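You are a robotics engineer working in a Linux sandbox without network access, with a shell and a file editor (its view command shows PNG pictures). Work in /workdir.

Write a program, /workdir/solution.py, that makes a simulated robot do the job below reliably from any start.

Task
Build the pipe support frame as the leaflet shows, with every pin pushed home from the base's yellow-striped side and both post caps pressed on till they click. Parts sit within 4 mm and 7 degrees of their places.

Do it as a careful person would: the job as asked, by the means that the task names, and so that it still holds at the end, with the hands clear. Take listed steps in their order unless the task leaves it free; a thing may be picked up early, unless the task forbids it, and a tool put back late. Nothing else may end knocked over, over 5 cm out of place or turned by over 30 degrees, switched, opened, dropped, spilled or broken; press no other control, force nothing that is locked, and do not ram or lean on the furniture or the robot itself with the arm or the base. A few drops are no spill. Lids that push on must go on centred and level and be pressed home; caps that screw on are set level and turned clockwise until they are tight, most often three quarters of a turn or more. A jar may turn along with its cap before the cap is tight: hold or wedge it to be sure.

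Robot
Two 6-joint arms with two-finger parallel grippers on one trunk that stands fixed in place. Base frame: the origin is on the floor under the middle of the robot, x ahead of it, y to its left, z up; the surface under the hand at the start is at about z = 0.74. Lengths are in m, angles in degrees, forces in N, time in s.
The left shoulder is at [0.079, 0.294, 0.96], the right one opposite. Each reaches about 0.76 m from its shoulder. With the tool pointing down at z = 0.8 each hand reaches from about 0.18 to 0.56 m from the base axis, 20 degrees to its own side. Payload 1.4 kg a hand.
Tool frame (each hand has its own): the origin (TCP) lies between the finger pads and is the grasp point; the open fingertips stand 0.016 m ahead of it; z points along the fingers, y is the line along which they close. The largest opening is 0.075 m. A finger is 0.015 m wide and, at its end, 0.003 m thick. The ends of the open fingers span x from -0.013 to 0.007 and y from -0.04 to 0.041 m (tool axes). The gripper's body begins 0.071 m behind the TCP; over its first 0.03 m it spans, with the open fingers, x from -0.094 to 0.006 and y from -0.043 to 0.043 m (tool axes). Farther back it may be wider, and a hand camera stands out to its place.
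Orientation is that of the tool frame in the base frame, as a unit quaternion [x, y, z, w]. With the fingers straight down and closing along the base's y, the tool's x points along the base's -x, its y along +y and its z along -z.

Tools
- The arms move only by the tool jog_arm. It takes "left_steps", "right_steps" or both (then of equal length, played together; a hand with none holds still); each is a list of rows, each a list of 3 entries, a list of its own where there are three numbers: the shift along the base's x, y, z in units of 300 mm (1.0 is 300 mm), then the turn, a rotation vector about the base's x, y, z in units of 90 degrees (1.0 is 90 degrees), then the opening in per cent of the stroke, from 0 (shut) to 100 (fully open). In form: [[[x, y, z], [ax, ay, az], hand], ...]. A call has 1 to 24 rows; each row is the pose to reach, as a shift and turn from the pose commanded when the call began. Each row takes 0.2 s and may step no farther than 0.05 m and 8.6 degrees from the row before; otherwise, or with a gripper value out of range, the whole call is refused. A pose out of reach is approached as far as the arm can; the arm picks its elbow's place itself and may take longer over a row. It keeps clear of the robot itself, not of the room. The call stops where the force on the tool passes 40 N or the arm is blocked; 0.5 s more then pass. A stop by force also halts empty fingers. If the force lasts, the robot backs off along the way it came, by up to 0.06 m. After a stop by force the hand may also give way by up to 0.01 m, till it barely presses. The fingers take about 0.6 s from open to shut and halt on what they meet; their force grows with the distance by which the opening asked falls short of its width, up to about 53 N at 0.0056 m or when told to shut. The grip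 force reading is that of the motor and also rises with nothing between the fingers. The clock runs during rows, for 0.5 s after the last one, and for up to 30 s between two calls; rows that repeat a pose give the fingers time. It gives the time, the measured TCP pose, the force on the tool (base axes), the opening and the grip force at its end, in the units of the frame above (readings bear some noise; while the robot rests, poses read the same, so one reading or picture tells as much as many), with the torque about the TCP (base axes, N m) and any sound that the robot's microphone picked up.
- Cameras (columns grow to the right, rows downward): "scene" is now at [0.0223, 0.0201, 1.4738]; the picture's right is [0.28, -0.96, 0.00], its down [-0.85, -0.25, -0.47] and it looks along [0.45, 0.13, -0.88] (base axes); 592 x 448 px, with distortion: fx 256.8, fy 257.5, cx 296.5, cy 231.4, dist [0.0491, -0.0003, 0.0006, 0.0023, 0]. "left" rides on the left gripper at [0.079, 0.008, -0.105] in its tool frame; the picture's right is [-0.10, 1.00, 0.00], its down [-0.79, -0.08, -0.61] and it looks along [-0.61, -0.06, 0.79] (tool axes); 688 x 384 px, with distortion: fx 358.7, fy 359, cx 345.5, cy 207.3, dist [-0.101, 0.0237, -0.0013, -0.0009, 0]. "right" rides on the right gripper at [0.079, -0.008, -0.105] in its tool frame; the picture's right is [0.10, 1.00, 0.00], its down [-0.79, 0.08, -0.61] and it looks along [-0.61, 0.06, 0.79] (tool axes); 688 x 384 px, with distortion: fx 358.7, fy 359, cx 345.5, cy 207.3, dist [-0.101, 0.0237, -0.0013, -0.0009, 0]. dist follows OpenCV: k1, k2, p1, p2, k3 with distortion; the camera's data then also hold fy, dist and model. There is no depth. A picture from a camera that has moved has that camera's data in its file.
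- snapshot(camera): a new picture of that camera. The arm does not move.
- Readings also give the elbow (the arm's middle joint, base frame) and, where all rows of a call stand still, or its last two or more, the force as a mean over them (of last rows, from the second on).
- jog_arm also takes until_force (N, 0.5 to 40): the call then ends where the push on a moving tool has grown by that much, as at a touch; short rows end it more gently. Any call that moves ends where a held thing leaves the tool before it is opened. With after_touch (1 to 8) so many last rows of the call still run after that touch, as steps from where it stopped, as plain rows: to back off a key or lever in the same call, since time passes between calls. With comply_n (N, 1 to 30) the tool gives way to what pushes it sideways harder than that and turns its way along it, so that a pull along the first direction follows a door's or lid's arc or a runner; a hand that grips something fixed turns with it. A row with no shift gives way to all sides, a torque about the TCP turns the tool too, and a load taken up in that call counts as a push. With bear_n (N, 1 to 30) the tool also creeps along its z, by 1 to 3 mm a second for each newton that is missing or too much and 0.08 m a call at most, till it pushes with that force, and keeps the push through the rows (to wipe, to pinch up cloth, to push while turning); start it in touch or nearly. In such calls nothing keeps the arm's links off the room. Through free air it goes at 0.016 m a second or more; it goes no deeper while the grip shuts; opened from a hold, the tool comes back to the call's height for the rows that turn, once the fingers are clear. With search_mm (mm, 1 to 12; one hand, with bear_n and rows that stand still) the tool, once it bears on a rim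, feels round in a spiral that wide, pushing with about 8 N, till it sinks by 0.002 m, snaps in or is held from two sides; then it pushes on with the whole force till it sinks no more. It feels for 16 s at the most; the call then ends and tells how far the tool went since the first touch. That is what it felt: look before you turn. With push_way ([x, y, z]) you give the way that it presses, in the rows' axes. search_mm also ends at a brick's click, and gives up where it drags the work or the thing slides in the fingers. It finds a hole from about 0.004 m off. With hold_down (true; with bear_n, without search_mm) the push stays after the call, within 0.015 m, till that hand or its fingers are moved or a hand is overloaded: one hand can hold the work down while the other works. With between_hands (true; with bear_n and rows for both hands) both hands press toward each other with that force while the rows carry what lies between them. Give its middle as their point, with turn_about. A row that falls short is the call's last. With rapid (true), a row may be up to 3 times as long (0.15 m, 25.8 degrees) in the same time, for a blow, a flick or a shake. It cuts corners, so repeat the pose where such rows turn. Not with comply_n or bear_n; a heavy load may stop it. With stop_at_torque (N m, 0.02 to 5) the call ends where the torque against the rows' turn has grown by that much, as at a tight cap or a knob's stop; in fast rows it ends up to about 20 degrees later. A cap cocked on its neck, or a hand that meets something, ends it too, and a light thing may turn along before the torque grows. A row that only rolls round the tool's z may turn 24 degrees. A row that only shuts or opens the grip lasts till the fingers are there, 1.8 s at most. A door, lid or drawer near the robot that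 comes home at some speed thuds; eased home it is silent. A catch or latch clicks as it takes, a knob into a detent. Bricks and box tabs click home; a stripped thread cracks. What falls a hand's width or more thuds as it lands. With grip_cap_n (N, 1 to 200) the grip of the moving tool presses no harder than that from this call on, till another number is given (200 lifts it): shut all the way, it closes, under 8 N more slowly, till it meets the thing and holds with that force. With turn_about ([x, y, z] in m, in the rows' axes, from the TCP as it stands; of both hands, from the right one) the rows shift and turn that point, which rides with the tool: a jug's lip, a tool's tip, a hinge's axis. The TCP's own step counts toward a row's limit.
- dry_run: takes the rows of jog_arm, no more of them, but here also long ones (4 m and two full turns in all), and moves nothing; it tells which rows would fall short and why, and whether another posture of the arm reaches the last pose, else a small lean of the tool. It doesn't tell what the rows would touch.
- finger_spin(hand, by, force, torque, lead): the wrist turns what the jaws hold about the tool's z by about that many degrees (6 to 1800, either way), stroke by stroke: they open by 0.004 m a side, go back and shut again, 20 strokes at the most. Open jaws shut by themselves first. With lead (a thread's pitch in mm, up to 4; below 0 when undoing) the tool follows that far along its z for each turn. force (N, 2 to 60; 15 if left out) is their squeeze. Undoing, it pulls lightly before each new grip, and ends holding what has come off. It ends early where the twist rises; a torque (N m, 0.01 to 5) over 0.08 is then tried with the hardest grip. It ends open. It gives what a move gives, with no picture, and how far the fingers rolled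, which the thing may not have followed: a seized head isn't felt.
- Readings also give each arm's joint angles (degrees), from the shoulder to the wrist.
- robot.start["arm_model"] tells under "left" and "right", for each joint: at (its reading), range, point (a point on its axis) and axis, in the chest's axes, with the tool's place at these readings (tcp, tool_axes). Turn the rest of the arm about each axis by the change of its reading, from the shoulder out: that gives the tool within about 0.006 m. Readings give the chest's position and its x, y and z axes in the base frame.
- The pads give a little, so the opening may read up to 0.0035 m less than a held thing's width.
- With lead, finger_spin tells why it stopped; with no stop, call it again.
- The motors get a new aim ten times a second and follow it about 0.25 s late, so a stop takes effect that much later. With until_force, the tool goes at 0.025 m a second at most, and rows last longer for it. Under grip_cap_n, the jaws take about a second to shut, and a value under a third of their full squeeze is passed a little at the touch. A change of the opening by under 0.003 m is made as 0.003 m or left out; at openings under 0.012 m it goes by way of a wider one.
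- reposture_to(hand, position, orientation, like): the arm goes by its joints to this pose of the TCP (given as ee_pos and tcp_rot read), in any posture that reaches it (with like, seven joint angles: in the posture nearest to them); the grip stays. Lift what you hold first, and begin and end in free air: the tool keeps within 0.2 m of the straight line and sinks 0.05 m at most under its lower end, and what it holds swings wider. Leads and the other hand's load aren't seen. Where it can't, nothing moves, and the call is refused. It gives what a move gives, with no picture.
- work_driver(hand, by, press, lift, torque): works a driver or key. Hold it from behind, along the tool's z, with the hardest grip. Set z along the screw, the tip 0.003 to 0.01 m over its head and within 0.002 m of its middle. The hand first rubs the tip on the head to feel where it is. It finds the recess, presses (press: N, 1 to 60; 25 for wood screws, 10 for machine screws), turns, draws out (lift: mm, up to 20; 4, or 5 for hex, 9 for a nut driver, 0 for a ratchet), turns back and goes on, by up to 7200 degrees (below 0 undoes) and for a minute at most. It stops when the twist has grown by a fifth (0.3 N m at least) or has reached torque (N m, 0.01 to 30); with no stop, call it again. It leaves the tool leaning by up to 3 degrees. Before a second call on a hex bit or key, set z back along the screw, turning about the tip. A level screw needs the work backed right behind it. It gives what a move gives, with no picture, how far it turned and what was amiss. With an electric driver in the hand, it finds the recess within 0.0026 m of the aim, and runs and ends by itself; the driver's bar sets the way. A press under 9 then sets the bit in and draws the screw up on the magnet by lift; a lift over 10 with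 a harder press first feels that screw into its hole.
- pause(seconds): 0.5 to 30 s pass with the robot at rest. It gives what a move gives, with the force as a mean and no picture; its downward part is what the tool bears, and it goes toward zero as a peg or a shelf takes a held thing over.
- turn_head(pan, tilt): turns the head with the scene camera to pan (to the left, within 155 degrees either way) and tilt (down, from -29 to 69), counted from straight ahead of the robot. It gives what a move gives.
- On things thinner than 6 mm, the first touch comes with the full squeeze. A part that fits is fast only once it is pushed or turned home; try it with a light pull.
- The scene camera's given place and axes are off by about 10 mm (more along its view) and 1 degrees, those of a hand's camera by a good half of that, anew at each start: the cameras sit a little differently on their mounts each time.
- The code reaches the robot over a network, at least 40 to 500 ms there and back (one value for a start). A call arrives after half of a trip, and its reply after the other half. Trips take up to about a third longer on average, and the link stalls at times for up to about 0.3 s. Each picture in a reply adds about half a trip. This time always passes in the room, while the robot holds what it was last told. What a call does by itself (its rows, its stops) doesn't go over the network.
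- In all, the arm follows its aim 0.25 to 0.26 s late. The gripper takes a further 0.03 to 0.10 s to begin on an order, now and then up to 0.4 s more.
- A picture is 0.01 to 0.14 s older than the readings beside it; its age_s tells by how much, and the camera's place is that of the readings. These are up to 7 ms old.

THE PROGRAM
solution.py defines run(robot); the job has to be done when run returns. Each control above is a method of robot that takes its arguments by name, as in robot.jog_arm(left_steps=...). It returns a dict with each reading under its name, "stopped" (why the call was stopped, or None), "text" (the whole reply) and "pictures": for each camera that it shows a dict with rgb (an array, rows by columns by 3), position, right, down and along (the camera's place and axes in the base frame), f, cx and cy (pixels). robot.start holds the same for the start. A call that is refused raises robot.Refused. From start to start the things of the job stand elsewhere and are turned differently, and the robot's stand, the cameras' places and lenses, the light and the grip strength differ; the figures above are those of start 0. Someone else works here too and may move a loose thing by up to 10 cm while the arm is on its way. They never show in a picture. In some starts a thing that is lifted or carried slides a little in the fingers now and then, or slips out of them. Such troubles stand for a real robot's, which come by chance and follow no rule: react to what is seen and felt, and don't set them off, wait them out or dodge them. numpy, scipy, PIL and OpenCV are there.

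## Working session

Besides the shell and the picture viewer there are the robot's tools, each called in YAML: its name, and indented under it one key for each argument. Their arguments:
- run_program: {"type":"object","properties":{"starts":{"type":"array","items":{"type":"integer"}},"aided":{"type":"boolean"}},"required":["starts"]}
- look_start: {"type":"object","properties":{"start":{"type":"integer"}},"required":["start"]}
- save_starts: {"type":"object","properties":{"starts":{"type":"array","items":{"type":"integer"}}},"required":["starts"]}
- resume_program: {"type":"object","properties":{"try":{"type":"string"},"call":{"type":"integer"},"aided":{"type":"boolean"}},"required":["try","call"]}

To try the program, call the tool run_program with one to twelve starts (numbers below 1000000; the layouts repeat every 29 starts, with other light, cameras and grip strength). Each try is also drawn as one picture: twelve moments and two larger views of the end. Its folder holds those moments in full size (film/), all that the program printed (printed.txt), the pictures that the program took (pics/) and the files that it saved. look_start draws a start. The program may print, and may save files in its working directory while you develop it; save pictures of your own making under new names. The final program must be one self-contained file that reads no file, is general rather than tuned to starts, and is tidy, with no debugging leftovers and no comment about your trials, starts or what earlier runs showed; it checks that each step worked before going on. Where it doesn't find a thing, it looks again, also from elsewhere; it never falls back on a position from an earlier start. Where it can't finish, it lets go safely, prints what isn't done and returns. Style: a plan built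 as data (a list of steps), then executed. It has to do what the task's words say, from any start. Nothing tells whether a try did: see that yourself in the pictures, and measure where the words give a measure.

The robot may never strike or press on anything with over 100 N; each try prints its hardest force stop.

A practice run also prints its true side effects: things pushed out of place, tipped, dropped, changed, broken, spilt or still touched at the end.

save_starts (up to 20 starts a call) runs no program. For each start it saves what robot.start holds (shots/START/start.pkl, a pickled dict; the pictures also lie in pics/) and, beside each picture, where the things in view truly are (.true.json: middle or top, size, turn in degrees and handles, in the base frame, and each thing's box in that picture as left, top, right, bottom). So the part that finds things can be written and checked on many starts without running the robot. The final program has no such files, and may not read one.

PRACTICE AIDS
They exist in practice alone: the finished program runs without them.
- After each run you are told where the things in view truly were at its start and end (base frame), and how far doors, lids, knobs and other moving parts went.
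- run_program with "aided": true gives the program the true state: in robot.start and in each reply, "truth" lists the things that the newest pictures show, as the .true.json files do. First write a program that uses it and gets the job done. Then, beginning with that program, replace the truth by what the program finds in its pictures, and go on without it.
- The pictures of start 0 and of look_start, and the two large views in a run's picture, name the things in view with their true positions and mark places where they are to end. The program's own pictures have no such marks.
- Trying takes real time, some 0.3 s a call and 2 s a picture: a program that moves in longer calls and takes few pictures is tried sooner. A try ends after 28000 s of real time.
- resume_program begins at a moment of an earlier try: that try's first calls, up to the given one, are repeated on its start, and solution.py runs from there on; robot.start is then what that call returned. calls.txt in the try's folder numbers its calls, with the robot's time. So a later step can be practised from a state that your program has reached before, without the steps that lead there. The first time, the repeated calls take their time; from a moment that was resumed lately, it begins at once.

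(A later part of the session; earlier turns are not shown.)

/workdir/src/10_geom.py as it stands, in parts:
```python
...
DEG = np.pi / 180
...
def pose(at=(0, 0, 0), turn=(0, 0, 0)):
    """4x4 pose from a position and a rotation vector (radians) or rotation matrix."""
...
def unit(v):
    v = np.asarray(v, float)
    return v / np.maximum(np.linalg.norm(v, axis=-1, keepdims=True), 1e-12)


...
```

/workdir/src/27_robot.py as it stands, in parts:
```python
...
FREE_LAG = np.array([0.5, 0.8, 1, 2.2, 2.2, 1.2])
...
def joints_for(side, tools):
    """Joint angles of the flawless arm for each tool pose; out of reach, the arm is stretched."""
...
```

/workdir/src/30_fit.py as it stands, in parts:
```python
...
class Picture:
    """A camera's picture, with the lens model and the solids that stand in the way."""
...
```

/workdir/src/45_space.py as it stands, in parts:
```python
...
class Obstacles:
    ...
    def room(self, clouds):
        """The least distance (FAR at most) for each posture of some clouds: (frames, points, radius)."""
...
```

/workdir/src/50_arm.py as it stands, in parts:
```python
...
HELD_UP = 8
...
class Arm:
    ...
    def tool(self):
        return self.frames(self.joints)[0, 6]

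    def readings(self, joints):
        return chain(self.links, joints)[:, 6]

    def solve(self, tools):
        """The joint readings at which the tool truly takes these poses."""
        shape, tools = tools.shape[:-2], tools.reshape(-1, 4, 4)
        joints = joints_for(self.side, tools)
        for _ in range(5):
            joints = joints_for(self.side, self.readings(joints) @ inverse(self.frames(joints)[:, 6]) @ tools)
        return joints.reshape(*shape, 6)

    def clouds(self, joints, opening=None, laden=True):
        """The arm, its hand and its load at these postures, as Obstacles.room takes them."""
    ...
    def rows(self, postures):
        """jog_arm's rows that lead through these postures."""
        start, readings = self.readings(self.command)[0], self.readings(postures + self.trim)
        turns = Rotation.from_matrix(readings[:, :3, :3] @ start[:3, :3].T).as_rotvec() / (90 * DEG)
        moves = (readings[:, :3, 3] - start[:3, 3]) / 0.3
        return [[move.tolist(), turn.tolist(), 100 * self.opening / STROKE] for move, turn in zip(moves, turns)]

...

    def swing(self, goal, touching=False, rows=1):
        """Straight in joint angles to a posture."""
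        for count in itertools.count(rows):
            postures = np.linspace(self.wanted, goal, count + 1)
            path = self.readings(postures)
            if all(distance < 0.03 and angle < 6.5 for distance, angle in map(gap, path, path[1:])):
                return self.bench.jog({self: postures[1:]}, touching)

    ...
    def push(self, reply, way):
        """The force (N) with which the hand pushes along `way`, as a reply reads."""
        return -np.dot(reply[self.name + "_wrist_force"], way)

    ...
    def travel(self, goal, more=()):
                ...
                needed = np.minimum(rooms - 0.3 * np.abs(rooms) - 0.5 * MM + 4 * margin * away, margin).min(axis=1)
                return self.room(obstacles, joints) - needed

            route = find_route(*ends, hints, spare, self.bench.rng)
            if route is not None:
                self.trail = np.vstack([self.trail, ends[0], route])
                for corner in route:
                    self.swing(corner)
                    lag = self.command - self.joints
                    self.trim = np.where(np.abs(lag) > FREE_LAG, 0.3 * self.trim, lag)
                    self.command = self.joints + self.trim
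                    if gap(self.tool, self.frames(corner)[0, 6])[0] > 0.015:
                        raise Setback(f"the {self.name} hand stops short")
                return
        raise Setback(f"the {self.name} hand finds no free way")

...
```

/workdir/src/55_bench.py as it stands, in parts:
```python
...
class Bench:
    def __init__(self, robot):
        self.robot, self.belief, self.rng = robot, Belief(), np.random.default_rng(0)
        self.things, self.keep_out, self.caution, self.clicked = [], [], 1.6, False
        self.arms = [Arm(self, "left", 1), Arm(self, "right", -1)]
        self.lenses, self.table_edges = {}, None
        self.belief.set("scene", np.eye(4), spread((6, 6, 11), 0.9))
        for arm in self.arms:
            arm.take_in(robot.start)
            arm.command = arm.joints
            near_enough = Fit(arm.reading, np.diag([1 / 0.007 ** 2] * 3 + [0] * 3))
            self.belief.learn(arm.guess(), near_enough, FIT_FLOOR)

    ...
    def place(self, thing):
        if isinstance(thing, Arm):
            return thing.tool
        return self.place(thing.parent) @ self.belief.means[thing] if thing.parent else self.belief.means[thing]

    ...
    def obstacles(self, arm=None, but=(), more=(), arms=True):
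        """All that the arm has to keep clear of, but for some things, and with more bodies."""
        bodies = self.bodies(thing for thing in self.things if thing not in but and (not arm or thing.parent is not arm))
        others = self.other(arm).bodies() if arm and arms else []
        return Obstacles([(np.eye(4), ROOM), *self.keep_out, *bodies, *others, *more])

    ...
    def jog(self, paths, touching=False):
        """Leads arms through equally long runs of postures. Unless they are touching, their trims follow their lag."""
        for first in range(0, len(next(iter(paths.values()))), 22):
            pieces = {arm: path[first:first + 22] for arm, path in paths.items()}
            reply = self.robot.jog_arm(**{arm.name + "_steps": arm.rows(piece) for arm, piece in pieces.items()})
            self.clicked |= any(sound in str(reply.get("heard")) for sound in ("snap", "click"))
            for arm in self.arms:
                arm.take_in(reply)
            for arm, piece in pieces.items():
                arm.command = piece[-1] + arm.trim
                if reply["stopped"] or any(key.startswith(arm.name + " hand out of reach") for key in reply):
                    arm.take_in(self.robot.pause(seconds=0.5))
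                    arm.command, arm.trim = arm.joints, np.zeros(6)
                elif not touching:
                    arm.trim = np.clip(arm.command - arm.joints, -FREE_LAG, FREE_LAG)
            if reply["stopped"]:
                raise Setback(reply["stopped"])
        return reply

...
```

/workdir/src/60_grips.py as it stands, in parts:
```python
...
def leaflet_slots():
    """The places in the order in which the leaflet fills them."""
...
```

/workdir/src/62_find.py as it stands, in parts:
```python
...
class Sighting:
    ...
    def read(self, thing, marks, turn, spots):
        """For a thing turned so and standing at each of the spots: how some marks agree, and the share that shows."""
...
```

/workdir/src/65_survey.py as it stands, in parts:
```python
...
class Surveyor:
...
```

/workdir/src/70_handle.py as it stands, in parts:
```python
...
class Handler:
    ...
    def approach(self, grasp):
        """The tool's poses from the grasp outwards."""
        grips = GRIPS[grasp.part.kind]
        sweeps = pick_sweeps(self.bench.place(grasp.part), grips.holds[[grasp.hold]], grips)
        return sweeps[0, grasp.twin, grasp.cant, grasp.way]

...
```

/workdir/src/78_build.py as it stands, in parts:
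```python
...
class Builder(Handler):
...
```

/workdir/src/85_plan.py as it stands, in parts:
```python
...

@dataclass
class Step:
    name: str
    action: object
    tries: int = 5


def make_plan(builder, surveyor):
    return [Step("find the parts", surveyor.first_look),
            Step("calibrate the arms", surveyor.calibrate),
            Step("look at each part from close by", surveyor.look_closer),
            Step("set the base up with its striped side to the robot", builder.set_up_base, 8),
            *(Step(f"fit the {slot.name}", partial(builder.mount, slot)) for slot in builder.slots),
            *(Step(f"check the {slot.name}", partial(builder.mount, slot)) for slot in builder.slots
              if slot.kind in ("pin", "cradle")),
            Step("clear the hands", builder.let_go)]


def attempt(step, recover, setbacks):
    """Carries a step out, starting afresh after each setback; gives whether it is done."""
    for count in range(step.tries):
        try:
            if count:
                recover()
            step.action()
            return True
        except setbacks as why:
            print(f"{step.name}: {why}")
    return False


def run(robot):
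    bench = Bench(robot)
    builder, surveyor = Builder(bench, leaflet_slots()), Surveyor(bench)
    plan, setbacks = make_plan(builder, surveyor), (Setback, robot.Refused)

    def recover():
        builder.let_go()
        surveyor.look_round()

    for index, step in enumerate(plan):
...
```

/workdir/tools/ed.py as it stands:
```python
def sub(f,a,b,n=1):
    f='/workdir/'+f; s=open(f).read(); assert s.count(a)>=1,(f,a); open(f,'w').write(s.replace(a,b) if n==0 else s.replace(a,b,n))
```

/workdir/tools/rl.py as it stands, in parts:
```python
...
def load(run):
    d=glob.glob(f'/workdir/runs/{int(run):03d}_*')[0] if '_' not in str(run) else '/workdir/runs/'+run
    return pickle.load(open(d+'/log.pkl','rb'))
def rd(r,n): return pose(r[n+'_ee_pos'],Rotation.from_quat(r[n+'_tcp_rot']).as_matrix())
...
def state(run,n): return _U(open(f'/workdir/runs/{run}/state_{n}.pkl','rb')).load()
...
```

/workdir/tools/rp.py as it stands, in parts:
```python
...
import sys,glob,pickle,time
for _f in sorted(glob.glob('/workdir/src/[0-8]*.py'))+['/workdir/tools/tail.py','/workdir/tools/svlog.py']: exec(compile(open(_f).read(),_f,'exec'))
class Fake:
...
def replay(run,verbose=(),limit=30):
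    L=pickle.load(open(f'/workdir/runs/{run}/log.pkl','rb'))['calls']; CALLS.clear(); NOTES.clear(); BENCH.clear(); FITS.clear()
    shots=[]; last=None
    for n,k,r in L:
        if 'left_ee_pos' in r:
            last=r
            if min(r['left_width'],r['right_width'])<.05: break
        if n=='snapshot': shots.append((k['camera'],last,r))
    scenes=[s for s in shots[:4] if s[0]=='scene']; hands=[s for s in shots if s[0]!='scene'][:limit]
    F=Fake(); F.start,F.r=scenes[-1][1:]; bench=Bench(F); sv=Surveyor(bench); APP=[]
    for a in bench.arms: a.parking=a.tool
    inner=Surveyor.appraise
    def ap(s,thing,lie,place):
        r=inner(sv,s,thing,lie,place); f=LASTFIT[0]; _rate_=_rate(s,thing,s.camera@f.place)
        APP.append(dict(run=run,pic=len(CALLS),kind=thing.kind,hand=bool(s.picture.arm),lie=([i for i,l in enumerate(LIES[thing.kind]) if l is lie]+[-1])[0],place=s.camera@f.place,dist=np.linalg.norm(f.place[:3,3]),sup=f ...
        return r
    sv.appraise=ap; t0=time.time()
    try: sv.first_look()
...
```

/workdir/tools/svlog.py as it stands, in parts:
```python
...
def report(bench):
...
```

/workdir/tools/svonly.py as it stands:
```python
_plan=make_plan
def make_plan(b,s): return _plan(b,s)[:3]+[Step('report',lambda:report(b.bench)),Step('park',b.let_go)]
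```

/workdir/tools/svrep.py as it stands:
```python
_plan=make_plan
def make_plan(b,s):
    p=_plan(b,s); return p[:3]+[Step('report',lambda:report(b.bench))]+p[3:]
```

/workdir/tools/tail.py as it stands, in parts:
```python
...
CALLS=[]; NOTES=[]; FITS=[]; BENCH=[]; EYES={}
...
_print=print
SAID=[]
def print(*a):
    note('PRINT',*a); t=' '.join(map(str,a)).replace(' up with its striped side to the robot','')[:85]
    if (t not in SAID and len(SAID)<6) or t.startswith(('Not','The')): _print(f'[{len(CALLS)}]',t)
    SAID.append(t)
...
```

```bash
cd /workdir; cat > /tmp/v.py <<'EOF'
from rl import *
np.set_printoptions(precision=2)
b,loc=state('017_start98',630); a=loc['arm']; print('cmd-j',a.command-a.joints,'trim',a.trim,'j',a.joints,'goal',a.solve(b.approach(loc['grasp'])[0]))
G=b.approach(loc['grasp'])[0]; print(G[:3,3]*1000,a.tool[:3,3]*1000,G[:3,:3])
print(b.bench.place(loc['part'])[:3,3]*1000)
for t in b.bench.things: print(t.kind,(b.bench.place(t)[:3,3]*1000).round(0),(b.bench.obstacles(a,[x for x in b.bench.things if x is not t]).room(a.clouds(a.joints[None]))*1000).round(0),end='; ') if np.linalg.norm(b.bench.place(t)[:3,3]-G[:3,3])<.25 else 0
C=load('017_start98')['calls']
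for i in range(616,632):
    n,k,r=C[i]
    if n=='jog_arm': print(i+1,np.array(k['left_steps'][-1][0])*300,np.array(k['left_steps'][-1][1])*90,np.array(r['left_ee_pos'])*1000,r['left_ft_torque'])
EOF
tools/py /tmp/v.py; cat src/27_robot.py | head -30
```

```text
cmd-j [-0.27 -0.98  2.08 -0.96 -0.39 -0.4 ] trim [-0.27 -0.8   1.   -0.96 -0.39 -0.4 ] j [-6.98 64.09 52.6  59.4  91.06  4.47] goal [-7.09 63.91 53.68 59.67 90.91  4.37]
[535.91 355.36 772.94] [542.1  355.59 775.2 ] [[-0.98 -0.21  0.  ]
 [-0.21  0.98  0.  ]
 [-0.    0.   -1.  ]]
[536.9  355.58 739.94]
rack [400. 330. 740.] [19.]; pin [447. 151. 783.] [19.]; pin [451. 152. 817.] [19.]; post [459. 150. 752.] [19.]; holder [530. 262. 740.] [19.]; cradle [537. 356. 740.] [6.]; 617 [127.65  14.02  48.47] [-11.99 -12.1    1.31] [517.4  62.1 966.9] [0.01, -0.04, 0.02]
618 [ 40.73 220.23 -49.92] [15.72 10.93 25.7 ] [556.6 281.5 917.3] [-0.05, -0.04, -0.05]
619 [-30.87  76.46 -91.18] [-10.38  19.17 -10.05] [525.3 358.8 824.4] [0.03, 0.07, -0.01]
621 [ 1.8  -1.3  -0.37] [ 0.03  0.21 -0.57] [528.1 357.5 823.8] [0.01, 0.0, 0.02]
622 [  2.65   0.44 -20.23] [ 0.53 -1.2   0.24] [530.7 357.6 803.8] [-0.05, 0.01, 0.03]
624 [ -0.14   0.18 -15.34] [-0.04 -0.1   0.35] [531.1 357.3 789.3] [-0.02, 0.01, 0.0]
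625 [ -1.88   0.27 -13.35] [-0.09  0.45 -0.  ] [529.7 358.4 775.9] [0.03, 0.0, -0.01]
626 [ 1.18 -0.56  1.  ] [ 0.11 -0.28 -0.12] [531.1 357.6 776.9] [0.02, -0.02, -0.02]
627 [ 1.93  0.51 -0.23] [ 0.13 -0.45 -0.  ] [531.7 358.1 775. ] [0.02, -0.02, 0.03]
628 [-1.74 -0.37  0.21] [-0.08  0.41 -0.  ] [531.1 357.2 776.4] [0.01, -0.04, -0.05]
629 [ 0.35  0.72 -0.05] [ 0.09 -0.09 -0.  ] [532.2 358.5 776.5] [-0.01, 0.01, 0.03]
630 [ 1.15 -0.32 -0.13] [ 0.12 -0.25 -0.11] [532.5 357.5 776.2] [0.07, -0.02, 0.05]


# ---------------------------------------------------------------- the robot's build (mm)

TABLE = 0.74
STROKE = 75
DOWN = spin(EY, 180)
REST = np.array([0, 0, 90, 0, 90, 0])
JOINT_LOW = np.array([-120, -60, 22, -88, 15, -118])
JOINT_HIGH = np.array([120, 118, 175, 88, 165, 118])
LEVERS = np.array([0.45, 0.45, 0.38, 0.28, 0.2, 0.14]) * DEG
STIFFNESS = np.array([4.7, 6, 6, 0.3, 0.3, 0.3])
FREE_LAG = np.array([0.5, 0.8, 1, 2.2, 2.2, 1.2])
MOUNTS = {"left": pose(np.array([79.25, 7.56, -105.39]) * MM, np.array([-28.46, -31.33, 91.77]) * DEG),
          "right": pose(np.array([79.25, -7.71, -103.74]) * MM, np.array([-30.57, -27.7, 81.12]) * DEG)}
FINGER_PROFILE = ((7, 16), (-3, 16), (-55, -30), (-94, -38), (-94, -56), (7, -56))
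GRIPPER_BODY = (-94, 7), (-44, 44), (-88, -55)
# Limbs as (joint that carries it, end, end, radius), with the arm at rest and its shoulder on y = 0.
LIMBS = ((1, (80, 0, 1000), (80, 0, 1224), 50), (2, (80, 0, 1224), (140, 0, 1284), 50),
         (2, (140, 0, 1284), (325, 0, 1284), 42), (3, (325, 0, 1290), (399, 0, 1345), 38),
         (4, (395, 0, 1284), (420, 0, 1284), 36), (5, (420, 0, 1284), (462, 0, 1284), 30),
         (5, (452, 0, 1250), (452, 0, 1175), 11), (5, (460, -6, 1161), (460, 6, 1161), 16))
# The robot's stand, its camera pole, the table top and the room's bounds, in m.
ROOM = np.array([((-0.3, 0.162), (-0.44, 0.44), (0.78, 0.86)), ((-0.07, 0.01), (-0.04, 0.04), (0.86, 1.6)),
                 ((-0.07, 0.08), (-0.09, 0.09), (1.38, 1.6)), ((-1, 2), (-2, 2), (0, TABLE)),
                 ((0.9, 2), (-2, 2), (0, 2)), ((-1, 2), (0.9, 2), (0, 2)), ((-1, 2), (-2, -0.85), (0, 2))])
TRUNK = np.array([((-0.3, 0.18), (-0.46, 0.46), (0.7, 0.972))])
STAND = box(*ROOM[0] / MM)

Traceback (most recent call last):
  File "/tmp/v.py", line 10, in <module>
    if n=='jog_arm': print(i+1,np.array(k['left_steps'][-1][0])*300,np.array(k['left_steps'][-1][1])*90,np.array(r['left_ee_pos'])*1000,r['left_ft_torque'])
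                                        ~^^^^^^^^^^^^^^
KeyError: 'left_steps'
```

```bash
cd /workdir; cat > /tmp/v.py <<'EOF'
from rl import *
np.set_printoptions(precision=2)
b,loc=state('017_start98',630); a=loc['arm']
C=load('017_start98')['calls']; P=a.readings(a.command)[0]; rows=[]
for i in range(629,618,-1):
    n,k,r=C[i]
    if n=='jog_arm' and 'left_steps' in k:
        j=joints_for(1,rd(r,'left')[None])[0]; rows.append((i+1,joints_for(1,P[None])[0]-j,(P[:3,3]-r['left_ee_pos'])*1000,r['left_wrist_force'],[x for x in r if 'reach' in x]))
        m,t,_=k['left_steps'][-1]; P=pose(P[:3,3]-np.array(m)*.3,Rotation.from_rotvec(-np.array(t)*90*DEG).as_matrix()@P[:3,:3])
for r in rows[::-1]: print(*r)
print(C[626][2]['text'][-700:])
EOF
tools/py /tmp/v.py
```

```text
621 [-0.17 -1.01  1.99 -0.87 -0.43 -0.41] [-3.03  0.06 -0.1 ] [2.6, 0.8, 0.1] []
622 [-0.25 -0.99  2.   -0.99 -0.48 -0.14] [-2.97  0.4  -0.32] [2.0, 0.5, -0.3] []
624 [-0.32 -0.66  1.6  -0.67 -0.51 -0.21] [-3.51  0.88 -1.17] [2.5, 0.6, 1.7] []
625 [-0.2  -0.82  1.91 -0.82 -0.44 -0.21] [-3.98  0.05 -1.11] [-9.4, -1.4, 0.5] []
626 [-0.21 -1.14  2.52 -1.29 -0.37 -0.22] [-4.2   0.29 -1.12] [-6.1, 0.0, 0.2] []
627 [-0.2  -1.    1.84 -0.87 -0.4  -0.21] [-2.88  0.29  0.55] [-4.6, -0.1, -0.8] []
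628 [-0.25 -0.99  2.12 -0.97 -0.32 -0.27] [-4.02  0.82 -0.64] [-12.2, -1.4, 1.6] []
629 [-0.16 -1.24  2.64 -1.23 -0.24 -0.3 ] [-4.77  0.24 -0.79] [-6.5, -1.2, 1.2] []
630 [-0.27 -0.98  2.08 -0.96 -0.39 -0.4 ] [-3.92  0.92 -0.62] [-10.8, -1.3, 1.3] []
_force: [-4.6, -0.1, -0.8]
left_ft_torque: [0.02, -0.02, 0.03]
left_width: 0.058
left_gripper_force: 0.1
left_joint angles: [-7.1, 64.1, 0.0, 52.7, 59.3, 90.9, 4.4]
left_elbow: [0.3159, 0.3317, 1.0749]
right_ee_pos: [0.1621, -0.49, 1.0015]
right_tcp_rot: [0.483, 0.872, -0.024, 0.071]
right_wrist_force: [-0.1, 0.0, -0.3]
right_ft_torque: [0.01, -0.02, 0.02]
right_width: 0.0752
right_gripper_force: 0.1
right_joint angles: [-62.6, -10.1, 0.0, 108.0, 73.9, 87.7, -4.5]
right_elbow: [0.0481, -0.277, 1.22]
left joints allow a turn about the tool's z of: [120.0, -110.0]
chest position: [-0.0, 0.0002, 0.9599]
chest axes: [[1.0, 0.0, 0.0], [0.0, 1.0, 0.0], [0.0, 0.0, 1.0]]
head pan, tilt: [12.1, 62.0]
```

```bash
cd /workdir; cat > /tmp/e.py <<'EOF'
from ed import sub
A='src/50_arm.py'; B='src/55_bench.py'; P='src/85_plan.py'
sub(A,'''                    lag = self.command - self.joints
                    self.trim = np.where(np.abs(lag) > FREE_LAG, 0.3 * self.trim, lag)
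                    self.command = self.joints + self.trim
''','''                    self.take_up_lag(free=True)
''')
sub(A,'''    def swing(self, goal''','''    def take_up_lag(self, free):
        """Trims the command by the joints' lag. In free air, more lag than friction makes is put down to the controller."""
        lag = self.command - self.joints
        self.trim = np.clip(lag, -FREE_LAG, FREE_LAG)
        if free:
            self.trim = np.where(np.abs(lag) > FREE_LAG, 0.3 * self.trim, lag)
            self.command = self.joints + self.trim

    def swing(self, goal''')
sub(B,'''                    arm.trim = np.clip(arm.command - arm.joints, -FREE_LAG, FREE_LAG)
''','''                    way = unit((arm.readings(arm.command)[0] - arm.reading)[:3, 3])
                    arm.take_up_lag(free=arm.push(reply, way) < HELD_UP)
''')
sub(B,'''        self.lenses, self.table_edges = {}, None
''','''        self.lenses = {arm.name: Picture(robot.start["pictures"][arm.name], arm) for arm in self.arms}
        self.table_edges = None
''')
s=open(P).read()
s=s[:s.index('@dataclass')]+'''@dataclass
class Step:
    name: str
    action: object
    recovery: tuple     # what is done before each new try
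    tries: int = 5


def make_plan(builder, surveyor):
    afresh = builder.let_go, surveyor.look_round
    return [Step("find the parts", surveyor.first_look, ()),
            Step("calibrate the arms", surveyor.calibrate, (builder.let_go, surveyor.first_look)),
            Step("look at each part from close by", surveyor.look_closer, afresh),
            Step("set the base up with its striped side to the robot", builder.set_up_base, afresh, 8),
            *(Step(f"fit the {slot.name}", partial(builder.mount, slot), afresh) for slot in builder.slots),
            *(Step(f"check the {slot.name}", partial(builder.mount, slot), afresh) for slot in builder.slots
              if slot.kind in ("pin", "cradle")),
            Step("clear the hands", builder.let_go, ())]


def attempt(step, setbacks):
    """Carries a step out, starting afresh after each setback; gives whether it is done."""
    for count in range(step.tries):
        try:
            for action in (*(step.recovery if count else ()), step.action):
                action()
            return True
        except setbacks as why:
            print(f"{step.name}: {why}")
    return False


def run(robot):
    bench = Bench(robot)
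    plan, setbacks = make_plan(Builder(bench, leaflet_slots()), Surveyor(bench)), (Setback, robot.Refused)
    for index, step in enumerate(plan):
        if not attempt(step, setbacks):
            attempt(plan[-1], setbacks)
            print("Not done: " + "; ".join(step.name for step in plan[index:]))
            return
    print("The frame is built.")
'''
open(P,'w').write(s)
sub('tools/svrep.py',"report(b.bench))","report(b.bench),())")
sub('tools/svonly.py',"report(b.bench)),Step('park',b.let_go)","report(b.bench),()),Step('park',b.let_go,())")
sub('tools/rp.py',"F.start,F.r=scenes[-1][1:];","F.start,F.r=scenes[-1][1:]; F.start=dict(F.start,pictures=dict.fromkeys(('left','right'),hands[0][2]['pictures'][hands[0][0]] if hands else F.r['pictures']['scene']));")
sub('tools/tail.py',"if (t not in SAID and len(SAID)<6) or t.startswith(('Not','The')): _print(f'[{len(CALLS)}]',t)","if (t not in SAID and len(SAID)<6) or t.startswith(('Not','The')): _print(f'[{len(CALLS)}]',t.replace('fit the ','').replace(' mm in the','')[:70])")
EOF
tools/py /tmp/e.py; grep -n 'def unit' -A3 src/10_geom.py; tools/dv; tools/n 017_start98 640 1140 | grep -E 'inspect|lean|probe|!!|MOVED' | cut -c1-110 | tail -42
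```

```text
103:def unit(v):
104-    v = np.asarray(v, float)
105-    return v / np.maximum(np.linalg.norm(v, axis=-1, keepdims=True), 1e-12)
106-
[876]   inspect -> upper crossbar [-0.8  0.6  1.4]
[876] take right cradle cost 1.1 hold 45 [ 0.  0. 27.] lean 40 twin 1 cant 0 way 0
[899]   probe -> short -1.1 side [ 0.6 -2.8  0. ]
[903] take right cradle cost 0.8 hold 16 [ 0.  0. 20.] lean 30 twin 0 cant 0 way 0
[942]   probe -> short 0.7 side [0.4 0.5 0. ]
[946]   inspect -> cradle on the upper crossbar [-0.6  0.6  0.9]
[946] take left cap cost 1.0 hold 12 [ 0.  0. 18.] lean 10 twin 3 cant 0 way 0
[977]   probe -> short -0.1 side [-1.8  0.3  0. ]
[981]   inspect -> cap on the left post [-0.3  1.5  3.6]
[1000]   probe -> short -0.4 side [ 0.  -0.5 -0. ]
[1001]   lean -> 4 N read [3.3, -1.4, 6.6] off [-0.7 -0.  -0.9 -0.3 -0.6 -0.2]
[1002]   lean -> 8 N read [1.0, -1.0, 9.6] off [-0.3  0.3  0.1 -0.1 -0.3 -0.3]
[1003]   lean -> 12 N read [-5.2, 2.2, 8.1] off [-0.  -0.1  0.7 -0.3 -0.2 -0.3]
[1004]   lean -> 16 N read [-2.0, 1.0, 12.8] off [ 0.3  0.3  1.  -0.2 -0.2 -0.3]
[1005]   lean -> 20 N read [1.0, -0.9, 19.0] off [ 1.2  0.2  2.  -0.2 -0.1 -0.4]
[1006]   lean -> 24 N read [-3.4, 1.2, 19.6] off [ 1.1  0.2  2.6  0.   0.3 -0.3]
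[1007]   lean -> 28 N read [-1.0, -0.5, 22.1] off [ 2.7  0.5  3.7  0.1  0.5 -0.4]
[1008] !! ['heard: snap']
[1008]   lean -> 32 N read [-3.6, 0.6, 24.1] off [ 2.8  0.3  4.8  0.4  0.5 -0.4]
[1012]   inspect -> cap on the left post [-0.1  0.6  1.9]
[1012] take right cap cost 1.5 hold 15 [ 0.  0. 18.] lean 20 twin 0 cant 0 way 0
[1052]   probe -> short 0.3 side [ 0.2 -0.7 -0. ]
[1056]   inspect -> cap on the right post [0.4 1.1 2.5]
[1071]   probe -> short -0.6 side [ 0.7 -0.4 -0. ]
[1072]   lean -> 4 N read [-6.3, -3.4, -0.1] off [-0.6 -0.  -0.3 -0.2 -0.5 -0. ]
[1073]   lean -> 8 N read [-4.8, -2.9, 6.6] off [-0.3  0.1  0.8 -0.2 -0.2 -0. ]
[1074]   lean -> 12 N read [-3.6, -2.7, 7.1] off [ 0.2 -0.1  1.2 -0.4 -0.2  0. ]
[1075]   lean -> 16 N read [2.4, 0.7, 16.8] off [ 1.4  0.2  1.9 -0.2 -0.2 -0. ]
[1076] !! ['heard: snap']
[1076]   lean -> 20 N read [0.8, 0.3, 19.0] off [ 1.5  0.3  2.8 -0.1  0.4 -0.2]
[1080]   inspect -> cap on the right post [-1.2  0.6  2.4]
[1083]   inspect -> pin at 30 mm in the left post [0.3 0.8 3.9]
[1087]   inspect -> pin at 30 mm in the right post [1.7 0.3 3.1]
[1105]   probe -> short -1.8 side [0.1 0.5 2.6]
[1106]   lean -> 4 N read [-11.4, -1.3, 3.1] off [ 1.2  2.8 -0.  -0.5  0.4 -0.6]
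[1112]   inspect -> pin at 30 mm in the right post [0.6 1.  0.2]
[1116]   inspect -> pin at 65 mm in the left post [0.8 0.5 2.5]
[1120]   inspect -> pin at 65 mm in the right post [-0.2  0.2  3. ]
[1124]   inspect -> cradle on the lower crossbar [-0.3  0.6  0.5]
[1126]   inspect -> pin at 135 mm in the left post [-0.3  0.9  3.5]
[1128]   inspect -> pin at 135 mm in the right post [-0.1  0.7  2.6]
[1130]   inspect -> cradle on the upper crossbar [-0.4  0.5  0.5]
```

run_program:
  starts: [116,97,101,131,123,125]
  aided: true

```text
start 116: the program ran to its end; ended at 174 s after 74 calls; force stops 0; side effects: none; picture: runs/018_start116/film.png
truly, at the start (base frame, m): frame base middle [0.394, 0.111, 0.768], turned -85.0 degrees; frame post middle [0.61, 0.326, 0.835], turned -10.0 degrees; frame pin middle [0.338, 0.432, 0.763], turned -90.0 degrees; frame pin middle [0.338, 0.38, 0.763], turned -90.0 degrees; frame pin middle [0.338, 0.328, 0.763], turned -90.0 degrees; frame crossbar middle [0.22, 0.391, 0.755], turned -92.0 degrees; pipe cradle middle [0.5, 0.008, 0.755], turned -98.0 degrees; frame post middle [0.277, 0.049, 0.835], turned -22.0 degrees; frame pin middle [0.338, -0.168, 0.763], turned -90.0 degrees; frame pin middle [0.338, -0.22, 0.763], turned -90.0 degrees; frame pin middle [0.338, -0.272, 0.763], turned -90.0 degrees; frame crossbar middle [0.192, -0.169, 0.755], turned -87.0 degrees; pipe cradle middle [0.494, -0.285, 0.755], turned 135.0 degrees; post cap middle [0.512, 0.415, 0.751], turned 144.0 degrees; post cap middle [0.291, -0.071, 0.751], turned 92.0 degrees; leaflet middle [0.689, 0.051, 0.873], turned -99.0 degrees
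truly, at the end (base frame, m): frame base middle [0.394, 0.111, 0.768], turned -85.0 degrees; frame post middle [0.61, 0.326, 0.835], turned -10.0 degrees; frame pin middle [0.338, 0.432, 0.763], turned -90.0 degrees; frame pin middle [0.338, 0.38, 0.763], turned -90.0 degrees; frame pin middle [0.338, 0.328, 0.763], turned -90.0 degrees; frame crossbar middle [0.22, 0.391, 0.755], turned -92.0 degrees; pipe cradle middle [0.5, 0.008, 0.755], turned -98.0 degrees; frame post middle [0.277, 0.049, 0.835], turned -22.0 degrees; frame pin middle [0.338, -0.168, 0.763], turned -90.0 degrees; frame pin middle [0.338, -0.22, 0.763], turned -90.0 degrees; frame pin middle [0.338, -0.272, 0.763], turned -90.0 degrees; frame crossbar middle [0.192, -0.169, 0.755], turned -87.0 degrees; pipe cradle middle [0.494, -0.285, 0.755], turned 135.0 degrees; post cap middle [0.512, 0.415, 0.751], turned 144.0 degrees; post cap middle [0.291, -0.071, 0.751], turned 92.0 degrees; lock bolt middle [0.328, 0.644, 0.772], turned -90.0 degrees
[12] calibrate the arms: the left hand's camera doesn't find the base
[74] Not done: calibrate the arms; look at each part from close by; report;
cpu 47 calls 74

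start 97: the program ran to its end; ended at 1468 s after 1100 calls; force stops 0; side effects: none; picture: runs/018_start97/film.png
truly, at the start (base frame, m): frame base middle [0.389, -0.067, 0.768], turned 31.0 degrees; frame post middle [0.634, 0.18, 0.799], turned -11.0 degrees; frame pin middle [0.388, 0.282, 0.763], turned -90.0 degrees; frame pin middle [0.388, 0.23, 0.763], turned -90.0 degrees; frame pin middle [0.388, 0.178, 0.763], turned -90.0 degrees; frame crossbar middle [0.277, 0.231, 0.755], turned -94.0 degrees; pipe cradle middle [0.586, 0.326, 0.755], turned 13.0 degrees; frame post middle [0.363, -0.248, 0.835], turned -86.0 degrees; frame pin middle [0.388, -0.318, 0.763], turned -90.0 degrees; frame pin middle [0.388, -0.37, 0.763], turned -90.0 degrees; frame pin middle [0.388, -0.422, 0.763], turned -90.0 degrees; frame crossbar middle [0.237, -0.378, 0.755], turned -87.0 degrees; pipe cradle middle [0.351, -0.482, 0.755], turned -135.0 degrees; post cap middle [0.588, 0.42, 0.751], turned -31.0 degrees; post cap middle [0.625, -0.465, 0.751], turned -134.0 degrees; lock bolt middle [0.312, 0.494, 0.772], turned -90.0 degrees
truly, at the end (base frame, m): frame base middle [0.445, -0.092, 0.768], turned -81.0 degrees; frame post middle [0.46, -0.191, 0.847], turned -172.0 degrees; frame pin middle [0.423, 0.006, 0.886], turned -80.0 degrees; frame pin middle [0.452, -0.192, 0.886], turned -81.0 degrees; frame pin middle [0.418, 0.005, 0.782], turned -82.0 degrees; frame crossbar middle [0.446, -0.091, 0.906], turned -82.0 degrees; pipe cradle middle [0.446, -0.092, 0.924], turned -81.0 degrees; frame post middle [0.431, 0.007, 0.847], turned 99.0 degrees; frame pin middle [0.447, -0.193, 0.782], turned -73.0 degrees; frame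 pin middle [0.452, -0.191, 0.816], turned -82.0 degrees; frame pin middle [0.423, 0.007, 0.816], turned -82.0 degrees; frame crossbar middle [0.446, -0.092, 0.836], turned 99.0 degrees; pipe cradle middle [0.446, -0.092, 0.854], turned -81.0 degrees; post cap middle [0.46, -0.191, 0.945], turned 98.0 degrees; post cap middle [0.43, 0.007, 0.945], turned -81.0 degrees; lock bolt middle [0.312, 0.494, 0.772], turned -90.0 degrees
survey [-3.  4. -0.] 25 pics post d9 y-15 t56/59
[1100] The frame is built.
cpu 137 calls 1100

start 101: the program ran to its end; ended at 1456 s after 924 calls; force stops 0; side effects: none; picture: runs/018_start101/film.png
truly, at the start (base frame, m): frame base middle [0.573, -0.053, 0.768], turned -98.0 degrees; frame post middle [0.672, 0.25, 0.835], turned -106.0 degrees; frame pin middle [0.488, 0.282, 0.763], turned -90.0 degrees; frame pin middle [0.488, 0.23, 0.763], turned -90.0 degrees; frame pin middle [0.488, 0.178, 0.763], turned -90.0 degrees; frame crossbar middle [0.343, 0.107, 0.755], turned -96.0 degrees; pipe cradle middle [0.381, 0.358, 0.755], turned -9.0 degrees; frame post middle [0.405, -0.109, 0.835], turned 67.0 degrees; frame pin middle [0.488, -0.318, 0.763], turned -90.0 degrees; frame pin middle [0.488, -0.37, 0.763], turned -90.0 degrees; frame pin middle [0.488, -0.422, 0.763], turned -90.0 degrees; frame crossbar middle [0.381, -0.378, 0.755], turned -81.0 degrees; pipe cradle middle [0.434, -0.216, 0.755], turned -168.0 degrees; post cap middle [0.574, 0.213, 0.751], turned -150.0 degrees; post cap middle [0.577, -0.241, 0.751], turned 59.0 degrees; lock bolt middle [0.412, 0.494, 0.772], turned -90.0 degrees
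truly, at the end (base frame, m): frame base middle [0.445, -0.096, 0.768], turned -82.0 degrees; frame post middle [0.459, -0.196, 0.847], turned -172.0 degrees; frame pin middle [0.452, -0.197, 0.886], turned -82.0 degrees; frame pin middle [0.423, 0.002, 0.886], turned -83.0 degrees; frame pin middle [0.452, -0.197, 0.816], turned -81.0 degrees; frame crossbar middle [0.445, -0.097, 0.906], turned -82.0 degrees; pipe cradle middle [0.446, -0.097, 0.924], turned -82.0 degrees; frame post middle [0.43, 0.002, 0.847], turned -82.0 degrees; frame pin middle [0.423, 0.002, 0.816], turned -83.0 degrees; frame pin middle [0.419, 0.001, 0.782], turned -79.0 degrees; frame pin middle [0.447, -0.197, 0.782], turned -81.0 degrees; frame crossbar middle [0.445, -0.096, 0.836], turned 98.0 degrees; pipe cradle middle [0.446, -0.095, 0.854], turned 98.0 degrees; post cap middle [0.43, 0.002, 0.945], turned -82.0 degrees; post cap middle [0.459, -0.196, 0.945], turned 98.0 degrees; lock bolt middle [0.412, 0.494, 0.772], turned -90.0 degrees
survey [-3.  2. -1.] 20 pics 
[490] lower crossbar: stopped in row 6 (right hand): the held thing left the
[924] The frame is built.
cpu 115 calls 924

start 131: the program ran to its end; ended at 920 s after 655 calls; force stops 0; side effects: none; picture: runs/018_start131/film.png
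truly, at the start (base frame, m): frame base middle [0.379, -0.108, 0.768], turned -92.0 degrees; frame post middle [0.379, 0.313, 0.761], turned 61.0 degrees; frame pin middle [0.306, 0.282, 0.758], turned -93.0 degrees; frame pin middle [0.338, 0.23, 0.763], turned -90.0 degrees; frame pin middle [0.338, 0.178, 0.763], turned -90.0 degrees; frame crossbar middle [0.213, 0.248, 0.755], turned -79.0 degrees; pipe cradle middle [0.627, 0.232, 0.755], turned 138.0 degrees; frame post middle [0.631, -0.363, 0.835], turned 179.0 degrees; frame pin middle [0.338, -0.318, 0.763], turned -90.0 degrees; frame pin middle [0.338, -0.37, 0.763], turned -90.0 degrees; frame pin middle [0.338, -0.422, 0.763], turned -90.0 degrees; frame crossbar middle [0.229, -0.254, 0.755], turned -88.0 degrees; pipe cradle middle [0.234, -0.494, 0.755], turned -105.0 degrees; post cap middle [0.587, 0.358, 0.751], turned -99.0 degrees; post cap middle [0.481, -0.48, 0.751], turned 150.0 degrees; lock bolt middle [0.328, 0.494, 0.772], turned -90.0 degrees
truly, at the end (base frame, m): frame base middle [0.438, -0.101, 0.768], turned -82.0 degrees; frame post middle [0.452, -0.2, 0.847], turned -172.0 degrees; frame pin middle [0.306, 0.282, 0.758], turned -93.0 degrees; frame pin middle [0.417, -0.003, 0.816], turned -82.0 degrees; frame pin middle [0.412, -0.003, 0.782], turned -91.0 degrees; frame crossbar middle [0.213, 0.248, 0.755], turned -79.0 degrees; pipe cradle middle [0.627, 0.232, 0.755], turned 138.0 degrees; frame post middle [0.424, -0.002, 0.847], turned -82.0 degrees; frame pin middle [0.445, -0.2, 0.816], turned -83.0 degrees; frame pin middle [0.44, -0.201, 0.782], turned -80.0 degrees; frame pin middle [0.417, -0.002, 0.887], turned -80.0 degrees; frame crossbar middle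 [0.439, -0.101, 0.836], turned 98.0 degrees; pipe cradle middle [0.439, -0.1, 0.854], turned -83.0 degrees; post cap middle [0.587, 0.358, 0.751], turned -99.0 degrees; post cap middle [0.481, -0.48, 0.751], turned 150.0 degrees; lock bolt middle [0.262, 0.494, 0.772], turned -90.0 degrees
survey [-3.  4. -0.] 24 pics post d4 y27 t89/90; pin d5 y3 t84/75
[644] pin at 135 right post: no pin can be taken
[655] Not done: pin at 135 right post; upper crossbar; cr
cpu 115 calls 655

start 123: the program ran to its end; ended at 1599 s after 947 calls; force stops 0; side effects: none; picture: runs/018_start123/film.png
truly, at the start (base frame, m): frame base middle [0.504, 0.014, 0.768], turned 134.0 degrees; frame post middle [0.519, 0.473, 0.835], turned 145.0 degrees; frame pin middle [0.438, 0.332, 0.763], turned -90.0 degrees; frame pin middle [0.438, 0.28, 0.763], turned -90.0 degrees; frame pin middle [0.438, 0.228, 0.763], turned -90.0 degrees; frame crossbar middle [0.286, 0.287, 0.755], turned -92.0 degrees; pipe cradle middle [0.62, 0.375, 0.755], turned 131.0 degrees; frame post middle [0.577, -0.342, 0.835], turned 106.0 degrees; frame pin middle [0.438, -0.268, 0.763], turned -90.0 degrees; frame pin middle [0.438, -0.32, 0.763], turned -90.0 degrees; frame pin middle [0.438, -0.372, 0.763], turned -90.0 degrees; frame crossbar middle [0.405, -0.177, 0.755], turned 179.0 degrees; pipe cradle middle [0.537, -0.431, 0.755], turned 56.0 degrees; post cap middle [0.407, 0.429, 0.751], turned 152.0 degrees; post cap middle [0.594, -0.177, 0.751], turned -49.0 degrees
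truly, at the end (base frame, m): frame base middle [0.452, -0.055, 0.768], turned -85.0 degrees; frame post middle [0.46, -0.155, 0.847], turned 95.0 degrees; frame pin middle [0.453, -0.156, 0.886], turned -85.0 degrees; frame pin middle [0.436, 0.043, 0.886], turned -85.0 degrees; frame pin middle [0.437, 0.043, 0.816], turned -85.0 degrees; frame crossbar middle [0.452, -0.056, 0.906], turned -85.0 degrees; pipe cradle middle [0.453, -0.056, 0.924], turned 95.0 degrees; frame post middle [0.444, 0.044, 0.847], turned 95.0 degrees; frame pin middle [0.447, -0.156, 0.782], turned -85.0 degrees; frame pin middle [0.452, -0.155, 0.816], turned -85.0 degrees; frame pin middle [0.431, 0.044, 0.782], turned -83.0 degrees; frame crossbar middle [0.452, -0.056, 0.836], turned -85.0 degrees; pipe cradle middle [0.454, -0.056, 0.854], turned 95.0 degrees; post cap middle [0.46, -0.155, 0.945], turned 95.0 degrees; post cap middle [0.444, 0.044, 0.945], turned 5.0 degrees; lock bolt middle [0.362, 0.544, 0.772], turned -90.0 degrees
survey [-5.  8. -0.] 22 pics 
[128] set the base: the left hand can't reach
[440] lower crossbar: a bar isn't where it was
[448] lower crossbar: the right hand stops short
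[947] The frame is built.
cpu 121 calls 947

start 125: the program ran to its end; ended at 1511 s after 1100 calls; force stops 0; side effects: none; picture: runs/018_start125/film.png
truly, at the start (base frame, m): frame base middle [0.349, 0.084, 0.768], turned -15.0 degrees; frame post middle [0.432, 0.416, 0.835], turned -177.0 degrees; frame pin middle [0.338, 0.382, 0.763], turned -90.0 degrees; frame pin middle [0.338, 0.33, 0.763], turned -90.0 degrees; frame pin middle [0.338, 0.278, 0.763], turned -90.0 degrees; frame crossbar middle [0.234, 0.312, 0.755], turned -90.0 degrees; pipe cradle middle [0.493, 0.427, 0.755], turned -114.0 degrees; frame post middle [0.643, -0.369, 0.835], turned 165.0 degrees; frame pin middle [0.338, -0.218, 0.763], turned -90.0 degrees; frame pin middle [0.338, -0.27, 0.763], turned -90.0 degrees; frame pin middle [0.338, -0.322, 0.763], turned -90.0 degrees; frame crossbar middle [0.212, -0.255, 0.755], turned -84.0 degrees; pipe cradle middle [0.451, -0.297, 0.755], turned 18.0 degrees; post cap middle [0.541, 0.246, 0.751], turned 113.0 degrees; post cap middle [0.31, -0.065, 0.751], turned -167.0 degrees; leaflet middle [0.643, -0.011, 0.873], turned -87.0 degrees
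truly, at the end (base frame, m): frame base middle [0.443, 0.061, 0.768], turned -96.0 degrees; frame post middle [0.454, 0.16, 0.847], turned 84.0 degrees; frame pin middle [0.425, -0.037, 0.886], turned -97.0 degrees; frame pin middle [0.446, 0.161, 0.886], turned -97.0 degrees; frame pin middle [0.446, 0.161, 0.816], turned -95.0 degrees; frame crossbar middle [0.443, 0.062, 0.836], turned 84.0 degrees; pipe cradle middle [0.444, 0.061, 0.854], turned -97.0 degrees; frame post middle [0.432, -0.038, 0.847], turned 174.0 degrees; frame pin middle [0.425, -0.037, 0.816], turned -96.0 degrees; frame pin middle [0.42, -0.036, 0.782], turned -89.0 degrees; frame pin middle [0.441, 0.162, 0.782], turned -87.0 degrees; frame crossbar middle [0.443, 0.061, 0.906], turned -96.0 degrees; pipe cradle middle [0.444, 0.062, 0.924], turned 84.0 degrees; post cap middle [0.432, -0.038, 0.945], turned 84.0 degrees; post cap middle [0.454, 0.16, 0.945], turned 83.0 degrees; lock bolt middle [0.262, 0.594, 0.772], turned -90.0 degrees
survey [-2. -0. -1.] 23 pics 
[1100] The frame is built.
cpu 119 calls 1100
```

```bash
cd /workdir; tools/n 018_start116 0 22 all | grep -E 'base|travel|PRINT|post' | cut -c1-150; tools/n 018_start123 112 130 | cut -c1-150;  tools/n 018_start123 438 450 | cut -c1-150
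```

```text
[6]   search 6 base new FOUND c0 [0.408, 0.104, 0.74] y90 t0 n502 sup 0.72 sur 2 col 0.89 sh 1.00 no | [0.408, 0.104, 0.74] y95 t0 n502 sup 0.72 sur 1
[6]   search 6 post new FOUND c0 [0.624, 0.316, 0.74] y78 t0 n449 sup 0.64 sur 3 col 0.71 sh 0.76 ok | [0.624, 0.32, 0.74] y0 t0 n449 sup 0.63 sur 4 c
[6]   search 6 post new none [0.288, 0.04, 0.74] y65 t0 n315 sup 0.64 sur 2 col 0.84 sh 0.38 no | [0.284, 0.032, 0.74] y52 t0 n224 sup 0.72 sur 12 col
[12] PRINT calibrate the arms: the left hand's camera doesn't find the base
[14]   search 14 post new none [0.292, 0.04, 0.74] y0 t0 n274 sup 0.62 sur 3 col 0.79 sh 0.38 no | [0.292, 0.04, 0.74] y65 t0 n297 sup 0.62 sur 4 col 
[20] PRINT calibrate the arms: the left hand's camera doesn't find the base
[22]   search 22 post new FOUND c0 [0.284, 0.036, 0.74] y39 t0 n223 sup 0.71 sur 6 col 0.69 sh 0.40 ok | [0.284, 0.032, 0.74] y65 t0 n274 sup 0.65 sur
[22] travel left [0.311, 0.204, 0.943]
[120]   haul -> [0.432, -0.037, 0.74] -177.1
[120] haul ======== [0.43, -0.027, 0.74] -174 to [0.445, -0.057, 0.74] -82
[120] travel left [0.16, 0.5, 1.0]
[124] travel right [0.16, -0.5, 1.0]
[128] travel left [0.532, -0.028, 0.826]
[128] PRINT set the base up with its striped side to the robot: the left hand can't reach
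[440] PRINT fit the lower crossbar: a bar isn't where it was
[442] travel right [0.16, -0.5, 1.0]
[446]   review bar [0.289, -0.279, 0.74] -1 -> -2 [-0.22  1.  ]
[446]   search 446 bar new FOUND c0 [0.36, -0.288, 0.74] y96 t0 n455 sup 0.69 sur 1 col 0.99 sh 0.98 ok | [0.364, -0.292, 0.74] y100 t0 n455 sup 0.69 
[446] peer_at bar [0.289, -0.279, 0.74]
[446] travel right [0.184, -0.287, 0.921]
[447] !! ["right hand out of reach, approached as far as the arm can: row 8 (row 8: the arm would meet the robot's body; short by 0.005 m and 1.0 degr
[448] PRINT fit the lower crossbar: the right hand stops short
[450] travel right [0.16, -0.5, 1.0]
```

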